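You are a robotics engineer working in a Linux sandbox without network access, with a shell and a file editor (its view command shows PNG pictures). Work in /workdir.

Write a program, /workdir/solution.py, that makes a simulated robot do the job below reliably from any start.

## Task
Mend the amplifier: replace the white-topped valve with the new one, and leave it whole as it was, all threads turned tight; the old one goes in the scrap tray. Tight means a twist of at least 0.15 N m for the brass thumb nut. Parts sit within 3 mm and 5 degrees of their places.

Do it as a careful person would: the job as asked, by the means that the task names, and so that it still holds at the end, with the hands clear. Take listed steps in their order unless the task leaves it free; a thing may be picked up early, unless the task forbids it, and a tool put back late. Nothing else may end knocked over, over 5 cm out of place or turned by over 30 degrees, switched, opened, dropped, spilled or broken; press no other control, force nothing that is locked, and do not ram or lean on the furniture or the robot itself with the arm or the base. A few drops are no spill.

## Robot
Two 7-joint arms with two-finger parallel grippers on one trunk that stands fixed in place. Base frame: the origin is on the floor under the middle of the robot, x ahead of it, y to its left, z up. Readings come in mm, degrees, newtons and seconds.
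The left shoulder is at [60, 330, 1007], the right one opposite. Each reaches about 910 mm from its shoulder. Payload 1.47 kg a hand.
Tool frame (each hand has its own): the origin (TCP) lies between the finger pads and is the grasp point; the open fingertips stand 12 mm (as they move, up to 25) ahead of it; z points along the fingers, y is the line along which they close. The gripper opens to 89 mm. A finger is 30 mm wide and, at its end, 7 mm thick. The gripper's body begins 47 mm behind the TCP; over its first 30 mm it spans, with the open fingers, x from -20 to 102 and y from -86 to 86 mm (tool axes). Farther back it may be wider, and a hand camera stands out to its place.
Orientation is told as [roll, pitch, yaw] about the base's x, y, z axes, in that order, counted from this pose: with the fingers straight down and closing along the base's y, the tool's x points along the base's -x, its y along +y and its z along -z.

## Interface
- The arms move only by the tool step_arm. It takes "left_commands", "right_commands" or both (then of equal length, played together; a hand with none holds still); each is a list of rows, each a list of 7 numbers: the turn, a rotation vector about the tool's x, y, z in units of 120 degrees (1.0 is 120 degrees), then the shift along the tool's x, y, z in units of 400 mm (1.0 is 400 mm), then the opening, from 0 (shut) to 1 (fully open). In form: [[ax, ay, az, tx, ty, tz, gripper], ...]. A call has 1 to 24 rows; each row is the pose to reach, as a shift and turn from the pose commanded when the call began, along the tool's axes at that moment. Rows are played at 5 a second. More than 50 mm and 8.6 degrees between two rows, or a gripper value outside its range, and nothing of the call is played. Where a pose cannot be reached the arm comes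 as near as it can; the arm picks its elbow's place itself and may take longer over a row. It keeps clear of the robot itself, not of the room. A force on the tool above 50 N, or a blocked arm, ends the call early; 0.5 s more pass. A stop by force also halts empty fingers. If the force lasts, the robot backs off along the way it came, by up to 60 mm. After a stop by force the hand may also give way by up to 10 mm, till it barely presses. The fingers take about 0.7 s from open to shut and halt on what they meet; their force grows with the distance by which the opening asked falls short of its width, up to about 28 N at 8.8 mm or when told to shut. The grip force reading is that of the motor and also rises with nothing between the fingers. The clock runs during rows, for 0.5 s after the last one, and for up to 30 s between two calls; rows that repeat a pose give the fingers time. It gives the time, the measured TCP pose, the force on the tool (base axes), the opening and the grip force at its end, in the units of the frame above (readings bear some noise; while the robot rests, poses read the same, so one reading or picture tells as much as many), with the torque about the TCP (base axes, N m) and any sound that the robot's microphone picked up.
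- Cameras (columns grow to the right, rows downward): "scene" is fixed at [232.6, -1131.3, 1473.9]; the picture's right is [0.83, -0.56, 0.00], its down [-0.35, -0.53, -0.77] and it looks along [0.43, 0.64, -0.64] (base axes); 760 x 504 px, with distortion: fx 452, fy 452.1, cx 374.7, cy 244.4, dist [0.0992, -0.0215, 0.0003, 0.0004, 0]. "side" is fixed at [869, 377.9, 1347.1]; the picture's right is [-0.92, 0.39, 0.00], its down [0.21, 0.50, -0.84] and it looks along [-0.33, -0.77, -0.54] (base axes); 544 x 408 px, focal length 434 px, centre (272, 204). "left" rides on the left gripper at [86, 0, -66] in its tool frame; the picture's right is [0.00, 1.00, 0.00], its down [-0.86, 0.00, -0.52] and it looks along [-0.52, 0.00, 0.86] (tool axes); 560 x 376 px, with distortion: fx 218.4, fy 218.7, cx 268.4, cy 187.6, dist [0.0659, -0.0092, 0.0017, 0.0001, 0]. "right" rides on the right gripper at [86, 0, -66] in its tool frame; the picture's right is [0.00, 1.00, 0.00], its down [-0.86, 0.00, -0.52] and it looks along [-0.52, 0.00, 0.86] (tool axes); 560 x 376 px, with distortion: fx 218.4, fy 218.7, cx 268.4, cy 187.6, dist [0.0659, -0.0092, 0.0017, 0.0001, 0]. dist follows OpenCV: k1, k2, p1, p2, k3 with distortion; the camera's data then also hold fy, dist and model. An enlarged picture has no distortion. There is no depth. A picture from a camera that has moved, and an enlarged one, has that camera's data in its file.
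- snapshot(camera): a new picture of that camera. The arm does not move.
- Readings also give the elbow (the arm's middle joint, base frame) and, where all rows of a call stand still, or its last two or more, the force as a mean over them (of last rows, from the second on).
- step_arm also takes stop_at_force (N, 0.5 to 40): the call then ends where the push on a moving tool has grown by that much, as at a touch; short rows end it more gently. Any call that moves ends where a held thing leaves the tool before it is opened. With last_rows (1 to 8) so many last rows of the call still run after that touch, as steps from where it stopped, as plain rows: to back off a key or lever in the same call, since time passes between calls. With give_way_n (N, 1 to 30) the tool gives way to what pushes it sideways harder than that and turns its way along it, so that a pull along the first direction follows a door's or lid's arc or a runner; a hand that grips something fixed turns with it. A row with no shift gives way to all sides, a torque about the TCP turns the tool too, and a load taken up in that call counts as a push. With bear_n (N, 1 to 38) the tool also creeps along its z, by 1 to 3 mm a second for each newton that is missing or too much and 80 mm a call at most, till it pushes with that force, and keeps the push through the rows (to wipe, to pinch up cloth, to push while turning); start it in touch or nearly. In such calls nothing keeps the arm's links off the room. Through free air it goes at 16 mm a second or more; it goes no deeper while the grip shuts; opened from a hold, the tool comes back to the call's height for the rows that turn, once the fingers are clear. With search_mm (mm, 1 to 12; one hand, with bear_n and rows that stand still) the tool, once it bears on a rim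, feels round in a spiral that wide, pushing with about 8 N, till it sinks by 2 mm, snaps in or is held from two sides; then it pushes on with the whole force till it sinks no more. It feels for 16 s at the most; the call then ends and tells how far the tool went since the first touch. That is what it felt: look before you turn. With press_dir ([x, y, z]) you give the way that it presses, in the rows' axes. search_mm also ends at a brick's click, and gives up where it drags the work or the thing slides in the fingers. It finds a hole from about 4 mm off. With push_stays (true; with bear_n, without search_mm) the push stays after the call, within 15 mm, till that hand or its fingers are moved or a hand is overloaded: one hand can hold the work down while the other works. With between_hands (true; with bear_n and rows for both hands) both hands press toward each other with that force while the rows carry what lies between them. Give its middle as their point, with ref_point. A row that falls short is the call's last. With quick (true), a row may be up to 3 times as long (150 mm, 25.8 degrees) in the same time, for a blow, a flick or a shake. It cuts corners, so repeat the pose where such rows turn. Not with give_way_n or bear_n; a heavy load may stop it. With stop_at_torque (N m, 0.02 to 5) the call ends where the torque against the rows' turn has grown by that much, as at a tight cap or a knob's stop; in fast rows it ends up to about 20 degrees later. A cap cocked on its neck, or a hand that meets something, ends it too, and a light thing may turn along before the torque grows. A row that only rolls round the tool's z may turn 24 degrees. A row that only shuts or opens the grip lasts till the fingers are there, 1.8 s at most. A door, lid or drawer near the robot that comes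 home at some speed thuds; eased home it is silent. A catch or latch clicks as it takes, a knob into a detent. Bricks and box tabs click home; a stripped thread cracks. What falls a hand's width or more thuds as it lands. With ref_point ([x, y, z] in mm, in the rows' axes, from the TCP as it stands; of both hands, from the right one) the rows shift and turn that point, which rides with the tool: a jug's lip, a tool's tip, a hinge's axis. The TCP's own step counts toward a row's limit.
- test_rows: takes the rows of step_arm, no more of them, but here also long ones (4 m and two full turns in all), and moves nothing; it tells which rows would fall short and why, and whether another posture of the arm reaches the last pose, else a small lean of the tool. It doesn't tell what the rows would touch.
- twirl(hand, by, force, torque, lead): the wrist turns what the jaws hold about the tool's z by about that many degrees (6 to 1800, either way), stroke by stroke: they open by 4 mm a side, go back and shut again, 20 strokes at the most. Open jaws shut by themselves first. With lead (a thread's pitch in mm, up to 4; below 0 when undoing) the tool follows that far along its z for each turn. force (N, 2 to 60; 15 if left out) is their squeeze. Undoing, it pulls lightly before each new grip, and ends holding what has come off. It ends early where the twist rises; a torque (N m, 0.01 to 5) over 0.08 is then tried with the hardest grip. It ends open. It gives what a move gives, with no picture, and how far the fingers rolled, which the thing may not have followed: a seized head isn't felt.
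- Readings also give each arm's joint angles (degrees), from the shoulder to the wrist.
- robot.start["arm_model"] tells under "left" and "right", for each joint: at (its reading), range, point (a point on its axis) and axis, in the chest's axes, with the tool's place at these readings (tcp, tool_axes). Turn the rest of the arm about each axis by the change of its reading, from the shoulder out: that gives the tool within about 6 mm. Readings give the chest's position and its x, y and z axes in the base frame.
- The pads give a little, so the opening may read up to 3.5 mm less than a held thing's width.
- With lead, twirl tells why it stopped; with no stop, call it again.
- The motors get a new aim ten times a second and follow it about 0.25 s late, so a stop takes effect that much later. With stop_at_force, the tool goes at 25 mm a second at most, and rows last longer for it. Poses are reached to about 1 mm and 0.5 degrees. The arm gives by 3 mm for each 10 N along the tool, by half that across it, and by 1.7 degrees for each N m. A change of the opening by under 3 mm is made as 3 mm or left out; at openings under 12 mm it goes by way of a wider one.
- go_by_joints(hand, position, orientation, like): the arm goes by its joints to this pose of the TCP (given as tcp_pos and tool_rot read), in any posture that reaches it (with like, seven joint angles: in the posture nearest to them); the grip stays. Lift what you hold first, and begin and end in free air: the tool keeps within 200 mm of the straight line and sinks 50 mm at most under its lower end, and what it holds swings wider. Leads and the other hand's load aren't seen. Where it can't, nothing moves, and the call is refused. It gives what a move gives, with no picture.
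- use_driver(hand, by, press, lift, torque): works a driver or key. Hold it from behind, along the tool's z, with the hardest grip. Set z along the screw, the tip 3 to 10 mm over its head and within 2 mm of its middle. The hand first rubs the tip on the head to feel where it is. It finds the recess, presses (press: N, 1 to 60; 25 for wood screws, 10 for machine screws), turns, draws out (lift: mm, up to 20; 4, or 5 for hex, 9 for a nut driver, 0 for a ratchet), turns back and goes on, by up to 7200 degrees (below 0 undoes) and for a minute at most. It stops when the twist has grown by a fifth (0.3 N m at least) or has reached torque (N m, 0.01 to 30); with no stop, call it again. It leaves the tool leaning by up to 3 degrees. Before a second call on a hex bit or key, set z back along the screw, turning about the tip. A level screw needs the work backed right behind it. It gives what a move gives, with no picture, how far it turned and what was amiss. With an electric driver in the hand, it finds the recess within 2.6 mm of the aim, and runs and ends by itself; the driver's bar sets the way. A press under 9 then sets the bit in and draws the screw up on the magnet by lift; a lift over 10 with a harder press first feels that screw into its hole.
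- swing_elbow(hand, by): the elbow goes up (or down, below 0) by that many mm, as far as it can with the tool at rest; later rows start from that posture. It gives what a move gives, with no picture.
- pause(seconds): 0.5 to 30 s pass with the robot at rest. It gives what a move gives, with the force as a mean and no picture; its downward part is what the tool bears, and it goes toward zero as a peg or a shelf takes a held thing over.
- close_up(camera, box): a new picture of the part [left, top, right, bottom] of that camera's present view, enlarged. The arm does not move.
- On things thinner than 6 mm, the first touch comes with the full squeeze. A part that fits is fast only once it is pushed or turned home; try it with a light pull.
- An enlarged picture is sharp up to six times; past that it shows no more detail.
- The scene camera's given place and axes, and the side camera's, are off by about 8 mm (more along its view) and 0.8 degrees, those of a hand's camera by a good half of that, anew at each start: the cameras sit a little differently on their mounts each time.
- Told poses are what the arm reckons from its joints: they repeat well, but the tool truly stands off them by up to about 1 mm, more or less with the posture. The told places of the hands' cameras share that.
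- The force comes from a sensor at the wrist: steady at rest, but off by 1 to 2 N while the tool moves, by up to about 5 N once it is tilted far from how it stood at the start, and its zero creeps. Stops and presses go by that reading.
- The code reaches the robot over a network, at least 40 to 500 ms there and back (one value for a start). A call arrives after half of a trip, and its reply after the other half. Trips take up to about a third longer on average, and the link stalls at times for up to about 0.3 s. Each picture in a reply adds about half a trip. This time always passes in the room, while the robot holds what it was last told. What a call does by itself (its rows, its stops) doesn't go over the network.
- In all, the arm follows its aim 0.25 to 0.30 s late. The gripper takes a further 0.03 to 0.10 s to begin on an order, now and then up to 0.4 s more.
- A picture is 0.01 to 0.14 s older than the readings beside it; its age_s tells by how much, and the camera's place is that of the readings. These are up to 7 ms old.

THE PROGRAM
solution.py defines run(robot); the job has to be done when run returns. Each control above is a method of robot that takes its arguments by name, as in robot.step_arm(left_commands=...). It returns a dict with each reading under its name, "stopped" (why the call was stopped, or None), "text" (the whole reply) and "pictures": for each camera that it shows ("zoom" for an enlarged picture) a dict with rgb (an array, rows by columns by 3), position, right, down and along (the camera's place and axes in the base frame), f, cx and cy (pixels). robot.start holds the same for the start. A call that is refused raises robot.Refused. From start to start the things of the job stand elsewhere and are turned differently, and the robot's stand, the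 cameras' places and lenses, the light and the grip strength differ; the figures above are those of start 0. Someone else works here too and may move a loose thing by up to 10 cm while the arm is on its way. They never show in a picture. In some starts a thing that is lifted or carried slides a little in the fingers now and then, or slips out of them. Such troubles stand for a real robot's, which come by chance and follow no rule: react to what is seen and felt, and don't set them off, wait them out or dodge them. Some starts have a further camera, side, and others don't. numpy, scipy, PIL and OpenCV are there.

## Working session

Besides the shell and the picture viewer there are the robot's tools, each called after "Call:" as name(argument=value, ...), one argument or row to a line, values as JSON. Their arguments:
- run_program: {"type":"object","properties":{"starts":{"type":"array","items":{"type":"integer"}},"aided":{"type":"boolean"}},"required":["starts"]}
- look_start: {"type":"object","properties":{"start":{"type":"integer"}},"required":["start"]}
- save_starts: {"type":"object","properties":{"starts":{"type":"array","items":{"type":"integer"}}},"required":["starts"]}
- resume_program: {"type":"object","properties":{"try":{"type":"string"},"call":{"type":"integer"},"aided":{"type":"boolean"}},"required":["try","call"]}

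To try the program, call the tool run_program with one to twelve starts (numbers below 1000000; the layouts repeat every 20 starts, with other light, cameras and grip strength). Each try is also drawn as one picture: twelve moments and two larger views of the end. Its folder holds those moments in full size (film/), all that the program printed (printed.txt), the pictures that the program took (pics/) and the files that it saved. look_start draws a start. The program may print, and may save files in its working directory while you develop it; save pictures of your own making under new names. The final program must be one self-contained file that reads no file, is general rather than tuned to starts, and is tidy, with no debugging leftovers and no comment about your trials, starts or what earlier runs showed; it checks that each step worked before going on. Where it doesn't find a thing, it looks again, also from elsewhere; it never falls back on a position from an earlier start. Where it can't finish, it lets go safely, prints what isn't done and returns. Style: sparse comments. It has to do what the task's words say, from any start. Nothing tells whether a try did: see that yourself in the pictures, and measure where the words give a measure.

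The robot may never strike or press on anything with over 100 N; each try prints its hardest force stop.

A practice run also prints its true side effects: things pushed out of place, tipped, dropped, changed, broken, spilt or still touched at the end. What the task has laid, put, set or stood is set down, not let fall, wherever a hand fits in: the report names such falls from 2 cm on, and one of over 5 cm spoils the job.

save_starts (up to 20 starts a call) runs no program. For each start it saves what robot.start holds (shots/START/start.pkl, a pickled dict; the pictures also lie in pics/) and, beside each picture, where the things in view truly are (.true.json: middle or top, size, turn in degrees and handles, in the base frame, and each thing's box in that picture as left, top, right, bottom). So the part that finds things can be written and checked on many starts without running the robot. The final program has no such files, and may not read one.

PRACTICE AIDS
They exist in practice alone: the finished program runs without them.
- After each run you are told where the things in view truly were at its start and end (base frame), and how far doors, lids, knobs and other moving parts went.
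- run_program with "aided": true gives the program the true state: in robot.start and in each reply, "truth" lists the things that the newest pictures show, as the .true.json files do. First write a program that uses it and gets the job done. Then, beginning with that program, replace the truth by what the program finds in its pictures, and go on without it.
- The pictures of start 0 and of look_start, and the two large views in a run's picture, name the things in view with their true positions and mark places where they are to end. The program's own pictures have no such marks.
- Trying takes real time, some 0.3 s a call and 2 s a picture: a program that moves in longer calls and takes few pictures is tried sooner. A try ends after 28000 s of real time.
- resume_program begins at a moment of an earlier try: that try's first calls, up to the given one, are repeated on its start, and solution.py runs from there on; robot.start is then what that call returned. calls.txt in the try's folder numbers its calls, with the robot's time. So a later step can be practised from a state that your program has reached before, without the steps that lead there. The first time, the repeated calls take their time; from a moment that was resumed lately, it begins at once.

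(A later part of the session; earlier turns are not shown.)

Call:
run_program(
  starts=[22,23,32,33,34,35,36,37,38,39],
  aided=true,
)

```text
start 22: the program ran to its end; ended at 994 s after 480 calls; force stops 0; side effects: none; picture: runs/022_start22/film.png
truly, at the start (base frame, mm): valve power amplifier middle [694.0, -275.0, 821.0], turned -82.0 degrees; retaining bar middle [654.0, -280.0, 884.0], turned -82.0 degrees; valve middle [650.0, -245.0, 840.0], turned -82.0 degrees; valve middle [664.0, -617.0, 761.0], turned 49.0 degrees; brass thumb nut middle [643.0, -199.0, 897.0], turned -82.0 degrees; brass thumb nut middle [665.0, -362.0, 897.0], turned -82.0 degrees; white-topped valve middle [659.0, -316.0, 840.0], turned -82.0 degrees; poweramp scrap top [631.0, 65.0, 744.0], turned -76.0 degrees; scrap tray middle [631.0, 65.0, 755.0], turned -76.0 degrees
truly, at the end (base frame, mm): valve power amplifier middle [694.0, -275.0, 821.0], turned -82.0 degrees; retaining bar middle [654.0, -280.0, 884.0], turned 97.0 degrees; valve middle [650.0, -245.0, 840.0], turned -82.0 degrees; valve middle [659.0, -316.0, 840.0], turned -84.0 degrees; brass thumb nut middle [643.0, -199.0, 897.0], turned 147.0 degrees; brass thumb nut middle [665.0, -362.0, 897.0], turned 48.0 degrees; white-topped valve middle [652.0, 65.0, 759.0], turned 81.0 degrees; poweramp scrap top [631.0, 65.0, 744.0], turned -76.0 degrees
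truly, parts that move: power amplifier level knob turns from 0 (shut) to 270 (open) degrees: 100 at the start, 100 to 100 on the way, 100 at the end; power amplifier presence knob turns from 0 (shut) to 270 (open) degrees: 100 at the start, 100 to 100 on the way, 100 at the end
DROP first nut [-8.0, 218.0, 81.0] -> ([41.0, -82.0, 157.0], 0) ([-7.0, 218.0, 6.0], 0)
Setback: the right hand did not get where it was sent
DROP second nut [-24.0, -224.0, 80.0] -> ([-24.0, -225.0, 6.0], 0) ([-7.0, 218.0, 6.0], 0)
Setback: the right hand did not get where it was sent
DROP new valve [74.0, 335.0, 64.0] -> ([40.0, -36.0, 100.0], 0) ([77.0, 392.0, 15.0], 92)
Setback: the new valve was not carried safely
DROP bar [152.0, 520.0, 57.0] -> ([152.0, 520.0, 6.0], 0)
Setback: the bar was not carried safely
DROP second nut [49.0, -134.0, 216.0] -> ([136.0, -24.0, 11.0], 90) ([-7.0, 218.0, 6.0], 0)
Setback: the right hand did not get where it was sent
done, calls 480

start 23: the program ran to its end; ended at 698 s after 352 calls; force stops 0; side effects: none; picture: runs/022_start23/film.png
truly, at the start (base frame, mm): valve power amplifier middle [681.0, -246.0, 821.0], turned -93.0 degrees; retaining bar middle [641.0, -244.0, 884.0], turned -93.0 degrees; valve middle [643.0, -208.0, 840.0], turned -93.0 degrees; valve middle [603.0, -633.0, 755.0], turned -93.0 degrees; brass thumb nut middle [645.0, -162.0, 897.0], turned -93.0 degrees; brass thumb nut middle [637.0, -326.0, 897.0], turned -93.0 degrees; white-topped valve middle [639.0, -280.0, 840.0], turned -93.0 degrees; poweramp scrap top [624.0, 204.0, 744.0], turned -68.0 degrees; power amplifier level knob middle [585.0, -313.0, 771.0], turned to 100.0 degrees (shut 0.0, open 270.0); power amplifier presence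 knob middle [583.0, -358.0, 771.0], turned to 100.0 degrees (shut 0.0, open 270.0)
truly, at the end (base frame, mm): valve power amplifier middle [681.0, -246.0, 821.0], turned -93.0 degrees; retaining bar middle [642.0, -244.0, 884.0], turned -93.0 degrees; valve middle [643.0, -208.0, 840.0], turned -93.0 degrees; valve middle [639.0, -280.0, 840.0], turned -93.0 degrees; brass thumb nut middle [667.0, 8.0, 751.0], turned -38.0 degrees; brass thumb nut middle [731.0, -489.0, 746.0], turned 6.0 degrees; white-topped valve middle [632.0, 209.0, 759.0], turned 89.0 degrees; poweramp scrap top [624.0, 204.0, 744.0], turned -68.0 degrees; scrap tray middle [624.0, 204.0, 755.0], turned -68.0 degrees; power amplifier level knob middle [585.0, -313.0, 771.0], turned to 100.0 degrees (shut 0.0, open 270.0); power amplifier presence knob middle [583.0, -358.0, 771.0], turned to 100.0 degrees (shut 0.0, open 270.0); amplifier leaflet middle [933.0, -291.0, 873.0], turned -83.0 degrees
truly, parts that move: power amplifier level knob turns from 0 (shut) to 270 (open) degrees: 100 at the start, 100 to 100 on the way, 100 at the end; power amplifier presence knob turns from 0 (shut) to 270 (open) degrees: 100 at the start, 100 to 100 on the way, 100 at the end
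DROP second nut [39.0, -83.0, 195.0] -> ([40.0, -82.0, 163.0], 0) ([-62.0, 241.0, 6.0], 0)
Setback: the second nut was not carried safely
DROP bar [83.0, 570.0, 58.0] -> ([83.0, 568.0, 6.0], 0)
Setback: the right hand did not get where it was sent
DROP new valve [63.0, 321.0, 130.0] -> ([40.0, -36.0, 100.0], 0) ([69.0, 346.0, 15.0], 92)
Setback: the right hand did not get where it was sent
DROP bar [83.0, 568.0, 57.0] -> ([83.0, 568.0, 6.0], 0)
Setback: the bar was not carried safely
DROP second nut [43.0, -233.0, 46.0] -> ([27.0, -253.0, 11.0], 90) ([-62.0, 241.0, 6.0], 0)
Setback: the second nut was not carried safely
Setback: the second nut could not be laid on the bench
Setback: the second nut could not be laid on the bench
Setback: the second nut could not be laid on the bench
Setback: the second nut could not be laid on the bench
Setback: the second nut could not be laid on the bench
Not done from: tighten the second nut

start 32: the program ran to its end; ended at 312 s after 137 calls; force stops 0; side effects: none; picture: runs/022_start32/film.png
truly, at the start (base frame, mm): valve power amplifier middle [705.0, 185.0, 821.0], turned -66.0 degrees; retaining bar middle [668.0, 169.0, 884.0], turned -66.0 degrees; valve middle [654.0, 202.0, 840.0], turned -66.0 degrees; valve middle [554.0, -137.0, 755.0], turned -6.0 degrees; brass thumb nut middle [635.0, 244.0, 897.0], turned -66.0 degrees; brass thumb nut middle [702.0, 94.0, 897.0], turned -66.0 degrees; white-topped valve middle [683.0, 136.0, 840.0], turned -66.0 degrees; poweramp scrap top [657.0, 496.0, 744.0], turned -123.0 degrees
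truly, at the end (base frame, mm): valve power amplifier middle [705.0, 185.0, 821.0], turned -66.0 degrees; retaining bar middle [668.0, 169.0, 884.0], turned -66.0 degrees; valve middle [654.0, 202.0, 840.0], turned -66.0 degrees; valve middle [554.0, -137.0, 755.0], turned -6.0 degrees; brass thumb nut middle [650.0, 671.0, 746.0], turned 100.0 degrees; brass thumb nut middle [650.0, -31.0, 746.0], turned -152.0 degrees; white-topped valve middle [683.0, 136.0, 840.0], turned -66.0 degrees; poweramp scrap top [657.0, 496.0, 744.0], turned -123.0 degrees; scrap tray middle [657.0, 496.0, 755.0], turned -123.0 degrees
truly, parts that move: power amplifier level knob turns from 0 (shut) to 270 (open) degrees: 100 at the start, 100 to 100 on the way, 100 at the end; power amplifier presence knob turns from 0 (shut) to 270 (open) degrees: 100 at the start, 100 to 100 on the way, 100 at the end
Setback: the bar could not be laid on the bench
Setback: the bar could not be laid on the bench
Setback: the bar could not be laid on the bench
Setback: the bar could not be laid on the bench
Setback: the bar could not be laid on the bench
Setback: the bar could not be laid on the bench
Not done from: take off the bar

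start 33: the program ran to its end; ended at 540 s after 283 calls; force stops 0; side effects: none; picture: runs/022_start33/film.png
truly, at the start (base frame, mm): valve power amplifier middle [702.0, -179.0, 821.0], turned -90.0 degrees; retaining bar middle [662.0, -179.0, 884.0], turned -90.0 degrees; valve middle [662.0, -143.0, 840.0], turned -90.0 degrees; valve middle [792.0, -462.0, 755.0], turned 130.0 degrees; brass thumb nut middle [661.0, -97.0, 897.0], turned -90.0 degrees; brass thumb nut middle [662.0, -261.0, 897.0], turned -90.0 degrees; white-topped valve middle [662.0, -215.0, 840.0], turned -90.0 degrees; poweramp scrap top [700.0, 252.0, 744.0], turned -93.0 degrees
truly, at the end (base frame, mm): valve power amplifier middle [702.0, -179.0, 821.0], turned -90.0 degrees; retaining bar middle [662.0, -179.0, 884.0], turned -90.0 degrees; valve middle [662.0, -143.0, 840.0], turned -90.0 degrees; valve middle [661.0, -214.0, 840.0], turned -90.0 degrees; brass thumb nut middle [729.0, 90.0, 746.0], turned 132.0 degrees; brass thumb nut middle [691.0, -551.0, 746.0], turned 31.0 degrees; white-topped valve middle [709.0, 260.0, 759.0], turned 109.0 degrees; poweramp scrap top [700.0, 252.0, 744.0], turned -93.0 degrees; power amplifier level knob middle [610.0, -251.0, 771.0], turned to 100.0 degrees (shut 0.0, open 270.0); power amplifier presence knob middle [610.0, -296.0, 771.0], turned to 100.0 degrees (shut 0.0, open 270.0); valve holder middle [725.0, -389.0, 752.0], turned -84.0 degrees
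truly, parts that move: power amplifier level knob turns from 0 (shut) to 270 (open) degrees: 100 at the start, 100 to 100 on the way, 100 at the end; power amplifier presence knob turns from 0 (shut) to 270 (open) degrees: 100 at the start, 100 to 100 on the way, 100 at the end
Setback: no hand can bring the second nut where it belongs
Setback: no hand can bring the second nut where it belongs
Setback: no hand can bring the second nut where it belongs
Setback: no hand can bring the second nut where it belongs
Setback: no hand can bring the second nut where it belongs
Setback: no hand can bring the second nut where it belongs
Not done from: tighten the second nut

start 34: the program ran to its end; ended at 213 s after 91 calls; force stops 0; side effects: poweramp nut is still touched; picture: runs/022_start34/film.png
truly, at the start (base frame, mm): valve power amplifier middle [664.0, 334.0, 821.0], turned -44.0 degrees; retaining bar middle [637.0, 305.0, 884.0], turned -44.0 degrees; valve middle [611.0, 330.0, 840.0], turned -44.0 degrees; valve middle [690.0, 33.0, 755.0], turned 41.0 degrees; brass thumb nut middle [578.0, 362.0, 897.0], turned -44.0 degrees; brass thumb nut middle [696.0, 248.0, 897.0], turned -44.0 degrees; white-topped valve middle [663.0, 280.0, 840.0], turned -44.0 degrees; poweramp scrap top [292.0, 564.0, 744.0], turned -41.0 degrees; scrap tray middle [292.0, 564.0, 755.0], turned -41.0 degrees
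truly, at the end (base frame, mm): valve power amplifier middle [664.0, 334.0, 821.0], turned -44.0 degrees; retaining bar middle [636.0, 305.0, 884.0], turned -44.0 degrees; valve middle [610.0, 330.0, 840.0], turned -44.0 degrees; valve middle [690.0, 33.0, 755.0], turned 41.0 degrees; brass thumb nut middle [577.0, 362.0, 897.0], turned -44.0 degrees; brass thumb nut middle [688.0, 264.0, 799.0], turned 112.0 degrees; white-topped valve middle [662.0, 280.0, 840.0], turned -44.0 degrees; poweramp scrap top [292.0, 564.0, 744.0], turned -41.0 degrees; power amplifier level knob middle [652.0, 218.0, 771.0], turned to 100.0 degrees (shut 0.0, open 270.0); power amplifier presence knob middle [684.0, 186.0, 771.0], turned to 100.0 degrees (shut 0.0, open 270.0); amplifier leaflet middle [857.0, 442.0, 873.0], turned -45.0 degrees; valve holder middle [781.0, 119.0, 752.0], turned -42.0 degrees; scrap tray middle [292.0, 564.0, 755.0], turned -41.0 degrees
truly, parts that move: power amplifier level knob turns from 0 (shut) to 270 (open) degrees: 100 at the start, 100 to 100 on the way, 100 at the end; power amplifier presence knob turns from 0 (shut) to 270 (open) degrees: 100 at the start, 100 to 100 on the way, 100 at the end
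DROP first nut [39.0, 82.0, 264.0] -> ([40.0, -81.0, 157.0], 0) ([35.0, 66.0, 59.0], 30)
Setback: the left hand did not get where it was sent
Setback: the first nut was not carried safely
Setback: the first nut was not carried safely
Setback: the first nut was not carried safely
Setback: the first nut was not carried safely
Setback: the first nut was not carried safely
Not done from: take off the first nut

start 35: the program ran to its end; ended at 379 s after 168 calls; force stops 0; side effects: none; picture: runs/022_start35/film.png
truly, at the start (base frame, mm): valve power amplifier middle [693.0, -189.0, 821.0], turned -58.0 degrees; retaining bar middle [659.0, -210.0, 884.0], turned -58.0 degrees; valve middle [640.0, -179.0, 840.0], turned -58.0 degrees; valve middle [644.0, -404.0, 755.0], turned -93.0 degrees; brass thumb nut middle [616.0, -140.0, 897.0], turned -58.0 degrees; brass thumb nut middle [702.0, -279.0, 897.0], turned -58.0 degrees; white-topped valve middle [678.0, -240.0, 840.0], turned -58.0 degrees; poweramp scrap top [654.0, 204.0, 744.0], turned -118.0 degrees; scrap tray middle [654.0, 204.0, 755.0], turned -118.0 degrees
truly, at the end (base frame, mm): valve power amplifier middle [693.0, -189.0, 821.0], turned -58.0 degrees; retaining bar middle [659.0, -210.0, 884.0], turned -58.0 degrees; valve middle [640.0, -179.0, 840.0], turned -58.0 degrees; valve middle [644.0, -404.0, 755.0], turned -93.0 degrees; brass thumb nut middle [616.0, -140.0, 897.0], turned -58.0 degrees; brass thumb nut middle [741.0, -219.0, 801.0], turned 34.0 degrees; white-topped valve middle [677.0, -240.0, 840.0], turned -58.0 degrees; poweramp scrap top [654.0, 204.0, 744.0], turned -118.0 degrees; power amplifier level knob middle [652.0, -298.0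, 771.0], turned to 100.0 degrees (shut 0.0, open 270.0); power amplifier presence knob middle [676.0, -336.0, 771.0], turned to 100.0 degrees (shut 0.0, open 270.0); amplifier leaflet middle [968.0, -253.0, 873.0], turned -87.0 degrees; scrap tray middle [654.0, 204.0, 755.0], turned -118.0 degrees; valve holder middle [626.0, -526.0, 752.0], turned -75.0 degrees
truly, parts that move: power amplifier level knob turns from 0 (shut) to 270 (open) degrees: 100 at the start, 100 to 100 on the way, 100 at the end; power amplifier presence knob turns from 0 (shut) to 270 (open) degrees: 100 at the start, 100 to 100 on the way, 100 at the end
Setback: the amplifier was not recognised
Setback: the amplifier was not recognised
Setback: the amplifier was not recognised
DROP first nut [38.0, 79.0, 230.0] -> ([40.0, -82.0, 157.0], 0) ([23.0, 45.0, 157.0], 180)
Setback: the right hand did not get where it was sent
Setback: the first nut was not carried safely
Setback: the first nut could not be laid on the bench
Setback: the first nut could not be laid on the bench
Setback: the first nut could not be laid on the bench
Setback: the first nut could not be laid on the bench
Not done from: take off the first nut

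start 36: the program ran to its end; ended at 1511 s after 626 calls; force stops 0; side effects: poweramp dead on the floor; poweramp dead was dropped, not set down; picture: runs/022_start36/film.png
truly, at the start (base frame, mm): valve power amplifier middle [648.0, 203.0, 821.0], turned -106.0 degrees; retaining bar middle [609.0, 215.0, 884.0], turned -106.0 degrees; valve middle [620.0, 249.0, 840.0], turned -106.0 degrees; valve middle [534.0, -185.0, 755.0], turned -23.0 degrees; brass thumb nut middle [633.0, 293.0, 897.0], turned -106.0 degrees; brass thumb nut middle [586.0, 136.0, 897.0], turned -106.0 degrees; white-topped valve middle [599.0, 180.0, 840.0], turned -106.0 degrees; poweramp scrap top [657.0, 469.0, 744.0], turned -67.0 degrees; power amplifier presence knob middle [526.0, 117.0, 771.0], turned to 100.0 degrees (shut 0.0, open 270.0); power amplifier level knob middle [539.0, 160.0, 771.0], turned to 100.0 degrees (shut 0.0, open 270.0); valve holder middle [638.0, -219.0, 752.0], turned -103.0 degrees
truly, at the end (base frame, mm): valve power amplifier middle [648.0, 203.0, 821.0], turned -106.0 degrees; retaining bar middle [730.0, -30.0, 746.0], turned -120.0 degrees; valve middle [620.0, 249.0, 840.0], turned -106.0 degrees; valve middle [534.0, -185.0, 755.0], turned -23.0 degrees; brass thumb nut middle [630.0, 610.0, 746.0], turned 85.0 degrees; brass thumb nut middle [629.0, -32.0, 746.0], turned -162.0 degrees; white-topped valve middle [298.0, 500.0, 15.0], turned -160.0 degrees; poweramp scrap top [657.0, 469.0, 744.0], turned -67.0 degrees; scrap tray middle [657.0, 469.0, 755.0], turned -67.0 degrees; power amplifier level knob middle [539.0, 160.0, 771.0], turned to 100.0 degrees (shut 0.0, open 270.0); amplifier leaflet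 middle [944.0, 135.0, 873.0], turned -74.0 degrees; power amplifier presence knob middle [526.0, 117.0, 771.0], turned to 100.0 degrees (shut 0.0, open 270.0)
truly, parts that move: power amplifier presence knob turns from 0 (shut) to 270 (open) degrees: 100 at the start, 100 to 100 on the way, 100 at the end; power amplifier level knob turns from 0 (shut) to 270 (open) degrees: 100 at the start, 100 to 100 on the way, 100 at the end
DROP old valve [40.0, 35.0, 145.0] -> ([-3.0, 42.0, 90.0], 60)
Setback: the old valve was not carried safely
DROP old valve [57.0, 8.0, 296.0] -> ([419.0, -186.0, -725.0], 91)
Setback: the left hand did not get where it was sent
Setback: the old valve was not found
Setback: the old valve was not found
Setback: the old valve was not found
Setback: the old valve was not found
Not done from: put the old valve in the scrap tray

start 37: the program ran to its end; ended at 363 s after 141 calls; force stops 0; side effects: poweramp nut is still touched; picture: runs/022_start37/film.png
truly, at the start (base frame, mm): valve power amplifier middle [679.0, 51.0, 821.0], turned -54.0 degrees; retaining bar middle [646.0, 27.0, 884.0], turned -54.0 degrees; valve middle [625.0, 57.0, 840.0], turned -54.0 degrees; valve middle [533.0, -357.0, 755.0], turned 50.0 degrees; brass thumb nut middle [599.0, 94.0, 897.0], turned -54.0 degrees; brass thumb nut middle [694.0, -39.0, 897.0], turned -54.0 degrees; white-topped valve middle [667.0, -2.0, 840.0], turned -54.0 degrees; poweramp scrap top [658.0, 396.0, 744.0], turned -87.0 degrees
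truly, at the end (base frame, mm): valve power amplifier middle [679.0, 51.0, 821.0], turned -54.0 degrees; retaining bar middle [646.0, 27.0, 884.0], turned -54.0 degrees; valve middle [625.0, 57.0, 840.0], turned -54.0 degrees; valve middle [533.0, -357.0, 755.0], turned 50.0 degrees; brass thumb nut middle [599.0, 94.0, 897.0], turned -54.0 degrees; brass thumb nut middle [603.0, -69.0, 751.0], turned 164.0 degrees; white-topped valve middle [667.0, -2.0, 840.0], turned -54.0 degrees; poweramp scrap top [658.0, 396.0, 744.0], turned -87.0 degrees; power amplifier level knob middle [646.0, -62.0, 771.0], turned to 100.0 degrees (shut 0.0, open 270.0); power amplifier presence knob middle [672.0, -98.0, 771.0], turned to 100.0 degrees (shut 0.0, open 270.0); scrap tray middle [658.0, 396.0, 755.0], turned -87.0 degrees; amplifier leaflet middle [956.0, 14.0, 873.0], turned -89.0 degrees; valve holder middle [610.0, -257.0, 752.0], turned -80.0 degrees
truly, parts that move: power amplifier level knob turns from 0 (shut) to 270 (open) degrees: 100 at the start, 100 to 100 on the way, 100 at the end; power amplifier presence knob turns from 0 (shut) to 270 (open) degrees: 100 at the start, 100 to 100 on the way, 100 at the end
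DROP first nut [110.0, 94.0, 230.0] -> ([40.0, -82.0, 157.0], 0) ([131.0, 53.0, 11.0], 90)
Setback: the right hand did not get where it was sent
Setback: the first nut was not carried safely
Setback: the first nut was not carried safely
Setback: the first nut was not carried safely
Setback: the first nut was not carried safely
Setback: the first nut was not carried safely
Not done from: take off the first nut

start 38: the program ran to its end; ended at 456 s after 204 calls; force stops 0; side effects: none; picture: runs/022_start38/film.png
truly, at the start (base frame, mm): valve power amplifier middle [666.0, -101.0, 821.0], turned -76.0 degrees; retaining bar middle [628.0, -111.0, 884.0], turned -76.0 degrees; valve middle [619.0, -76.0, 840.0], turned -76.0 degrees; valve middle [744.0, -479.0, 755.0], turned 158.0 degrees; brass thumb nut middle [607.0, -32.0, 897.0], turned -76.0 degrees; brass thumb nut middle [648.0, -191.0, 897.0], turned -76.0 degrees; white-topped valve middle [637.0, -146.0, 840.0], turned -76.0 degrees; poweramp scrap top [596.0, 220.0, 744.0], turned -104.0 degrees; power amplifier level knob middle [595.0, -194.0, 771.0], turned to 100.0 degrees (shut 0.0, open 270.0); power amplifier presence knob middle [606.0, -238.0, 771.0], turned to 100.0 degrees (shut 0.0, open 270.0)
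truly, at the end (base frame, mm): valve power amplifier middle [666.0, -101.0, 821.0], turned -76.0 degrees; retaining bar middle [630.0, -670.0, 746.0], turned -90.0 degrees; valve middle [619.0, -76.0, 840.0], turned -76.0 degrees; valve middle [744.0, -479.0, 755.0], turned 158.0 degrees; brass thumb nut middle [631.0, -331.0, 746.0], turned -174.0 degrees; brass thumb nut middle [708.0, -328.0, 746.0], turned -61.0 degrees; white-topped valve middle [603.0, 213.0, 759.0], turned -109.0 degrees; poweramp scrap top [596.0, 220.0, 744.0], turned -104.0 degrees; scrap tray middle [596.0, 220.0, 755.0], turned -104.0 degrees
truly, parts that move: power amplifier level knob turns from 0 (shut) to 270 (open) degrees: 100 at the start, 100 to 100 on the way, 100 at the end; power amplifier presence knob turns from 0 (shut) to 270 (open) degrees: 100 at the start, 100 to 100 on the way, 100 at the end
DROP first nut [39.0, 81.0, 230.0] -> ([41.0, -82.0, 157.0], 0) ([43.0, 46.0, 157.0], 180)
Setback: the right hand did not get where it was sent
DROP first nut [15.0, 233.0, 195.0] -> ([41.0, -82.0, 157.0], 0) ([16.0, 230.0, 6.0], 180)
Setback: the right hand did not get where it was sent
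Setback: there is no free way for the right hand
Setback: there is no free way for the right hand
Setback: there is no free way for the right hand
Setback: there is no free way for the right hand
Setback: there is no free way for the right hand
Setback: there is no free way for the right hand
Not done from: plug in the new valve

start 39: the program ran to its end; ended at 709 s after 303 calls; force stops 0; side effects: none; picture: runs/022_start39/film.png
truly, at the start (base frame, mm): valve power amplifier middle [688.0, -93.0, 821.0], turned -80.0 degrees; retaining bar middle [649.0, -100.0, 884.0], turned -80.0 degrees; valve middle [643.0, -65.0, 840.0], turned -80.0 degrees; valve middle [728.0, -374.0, 755.0], turned -178.0 degrees; brass thumb nut middle [635.0, -19.0, 897.0], turned -80.0 degrees; brass thumb nut middle [663.0, -181.0, 897.0], turned -80.0 degrees; white-topped valve middle [655.0, -135.0, 840.0], turned -80.0 degrees; poweramp scrap top [655.0, 300.0, 744.0], turned -101.0 degrees
truly, at the end (base frame, mm): valve power amplifier middle [688.0, -93.0, 821.0], turned -80.0 degrees; retaining bar middle [565.0, -219.0, 746.0], turned -81.0 degrees; valve middle [643.0, -65.0, 840.0], turned -80.0 degrees; valve middle [655.0, -136.0, 840.0], turned -80.0 degrees; brass thumb nut middle [590.0, 129.0, 746.0], turned 46.0 degrees; brass thumb nut middle [708.0, -507.0, 746.0], turned 49.0 degrees; white-topped valve middle [663.0, 299.0, 759.0], turned -125.0 degrees; poweramp scrap top [655.0, 300.0, 744.0], turned -101.0 degrees; power amplifier presence knob middle [618.0, -224.0, 771.0], turned to 100.0 degrees (shut 0.0, open 270.0); power amplifier level knob middle [610.0, -180.0, 771.0], turned to 100.0 degrees (shut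 0.0, open 270.0); valve holder middle [625.0, -377.0, 752.0], turned -111.0 degrees
truly, parts that move: power amplifier level knob turns from 0 (shut) to 270 (open) degrees: 100 at the start, 100 to 100 on the way, 100 at the end; power amplifier presence knob turns from 0 (shut) to 270 (open) degrees: 100 at the start, 100 to 100 on the way, 100 at the end
DROP first nut [52.0, 413.0, 45.0] -> ([41.0, -82.0, 157.0], 0) ([54.0, 411.0, 6.0], 0)
Setback: the right hand did not get where it was sent
DROP second nut [40.0, -83.0, 194.0] -> ([41.0, -82.0, 163.0], 0) ([54.0, 411.0, 6.0], 0)
Setback: the second nut was not carried safely
DROP new valve [10.0, 284.0, 60.0] -> ([41.0, -35.0, 100.0], 0) ([6.0, 286.0, 15.0], 92)
Setback: the new valve was not carried safely
DROP bar [145.0, 103.0, 195.0] -> ([144.0, 103.0, 6.0], 0)
Setback: the right hand did not get where it was sent
Setback: no hand can bring the bar where it belongs
Setback: no hand can bring the bar where it belongs
Setback: no hand can bring the bar where it belongs
Setback: no hand can bring the bar where it belongs
Setback: no hand can bring the bar where it belongs
Not done from: put the bar back
```

```bash
cd /workdir; ls; wc -l src/*.py; ls dev | head -80
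```

```text
__pycache__
dev
pics
runs
shots
solution.py
src
start0
  121 src/10_geometry.py
  107 src/20_arm.py
  141 src/30_view.py
  151 src/32_edges.py
  351 src/40_things.py
  252 src/50_hand.py
  361 src/60_workshop.py
  316 src/70_repair.py
   11 src/90_main.py
 1811 total
a.png
b.png
base.py
build.sh
cal.pkl
cal0.pkl
ed.py
kin0.py
lay2.pkl
layout.py
layouts.pkl
lib.py
logs.py
m_left_0.png
m_left_1.png
m_right_0.png
m_right_1.png
m_scene_0.png
m_scene_1.png
main.py
mk_fits.py
mk_lay.py
mock.py
mont.py
opt.py
opt_x.py
rec.py
restore.py
sb.sh
sheet.py
summ.py
t_cal.py
t_cal2.py
t_cal3.py
t_col.py
t_geo.py
t_geo0.py
t_geo2.py
t_geo3.py
t_get.py
t_held.py
t_ik.py
t_inhand.py
t_moved.py
t_path.py
t_q.py
t_rows.py
t_seek.py
t_show.py
t_spots.py
t_sup.py
t_v.py
x_collect.py
x_drop.py
x_ins.py
x_slip.py
```

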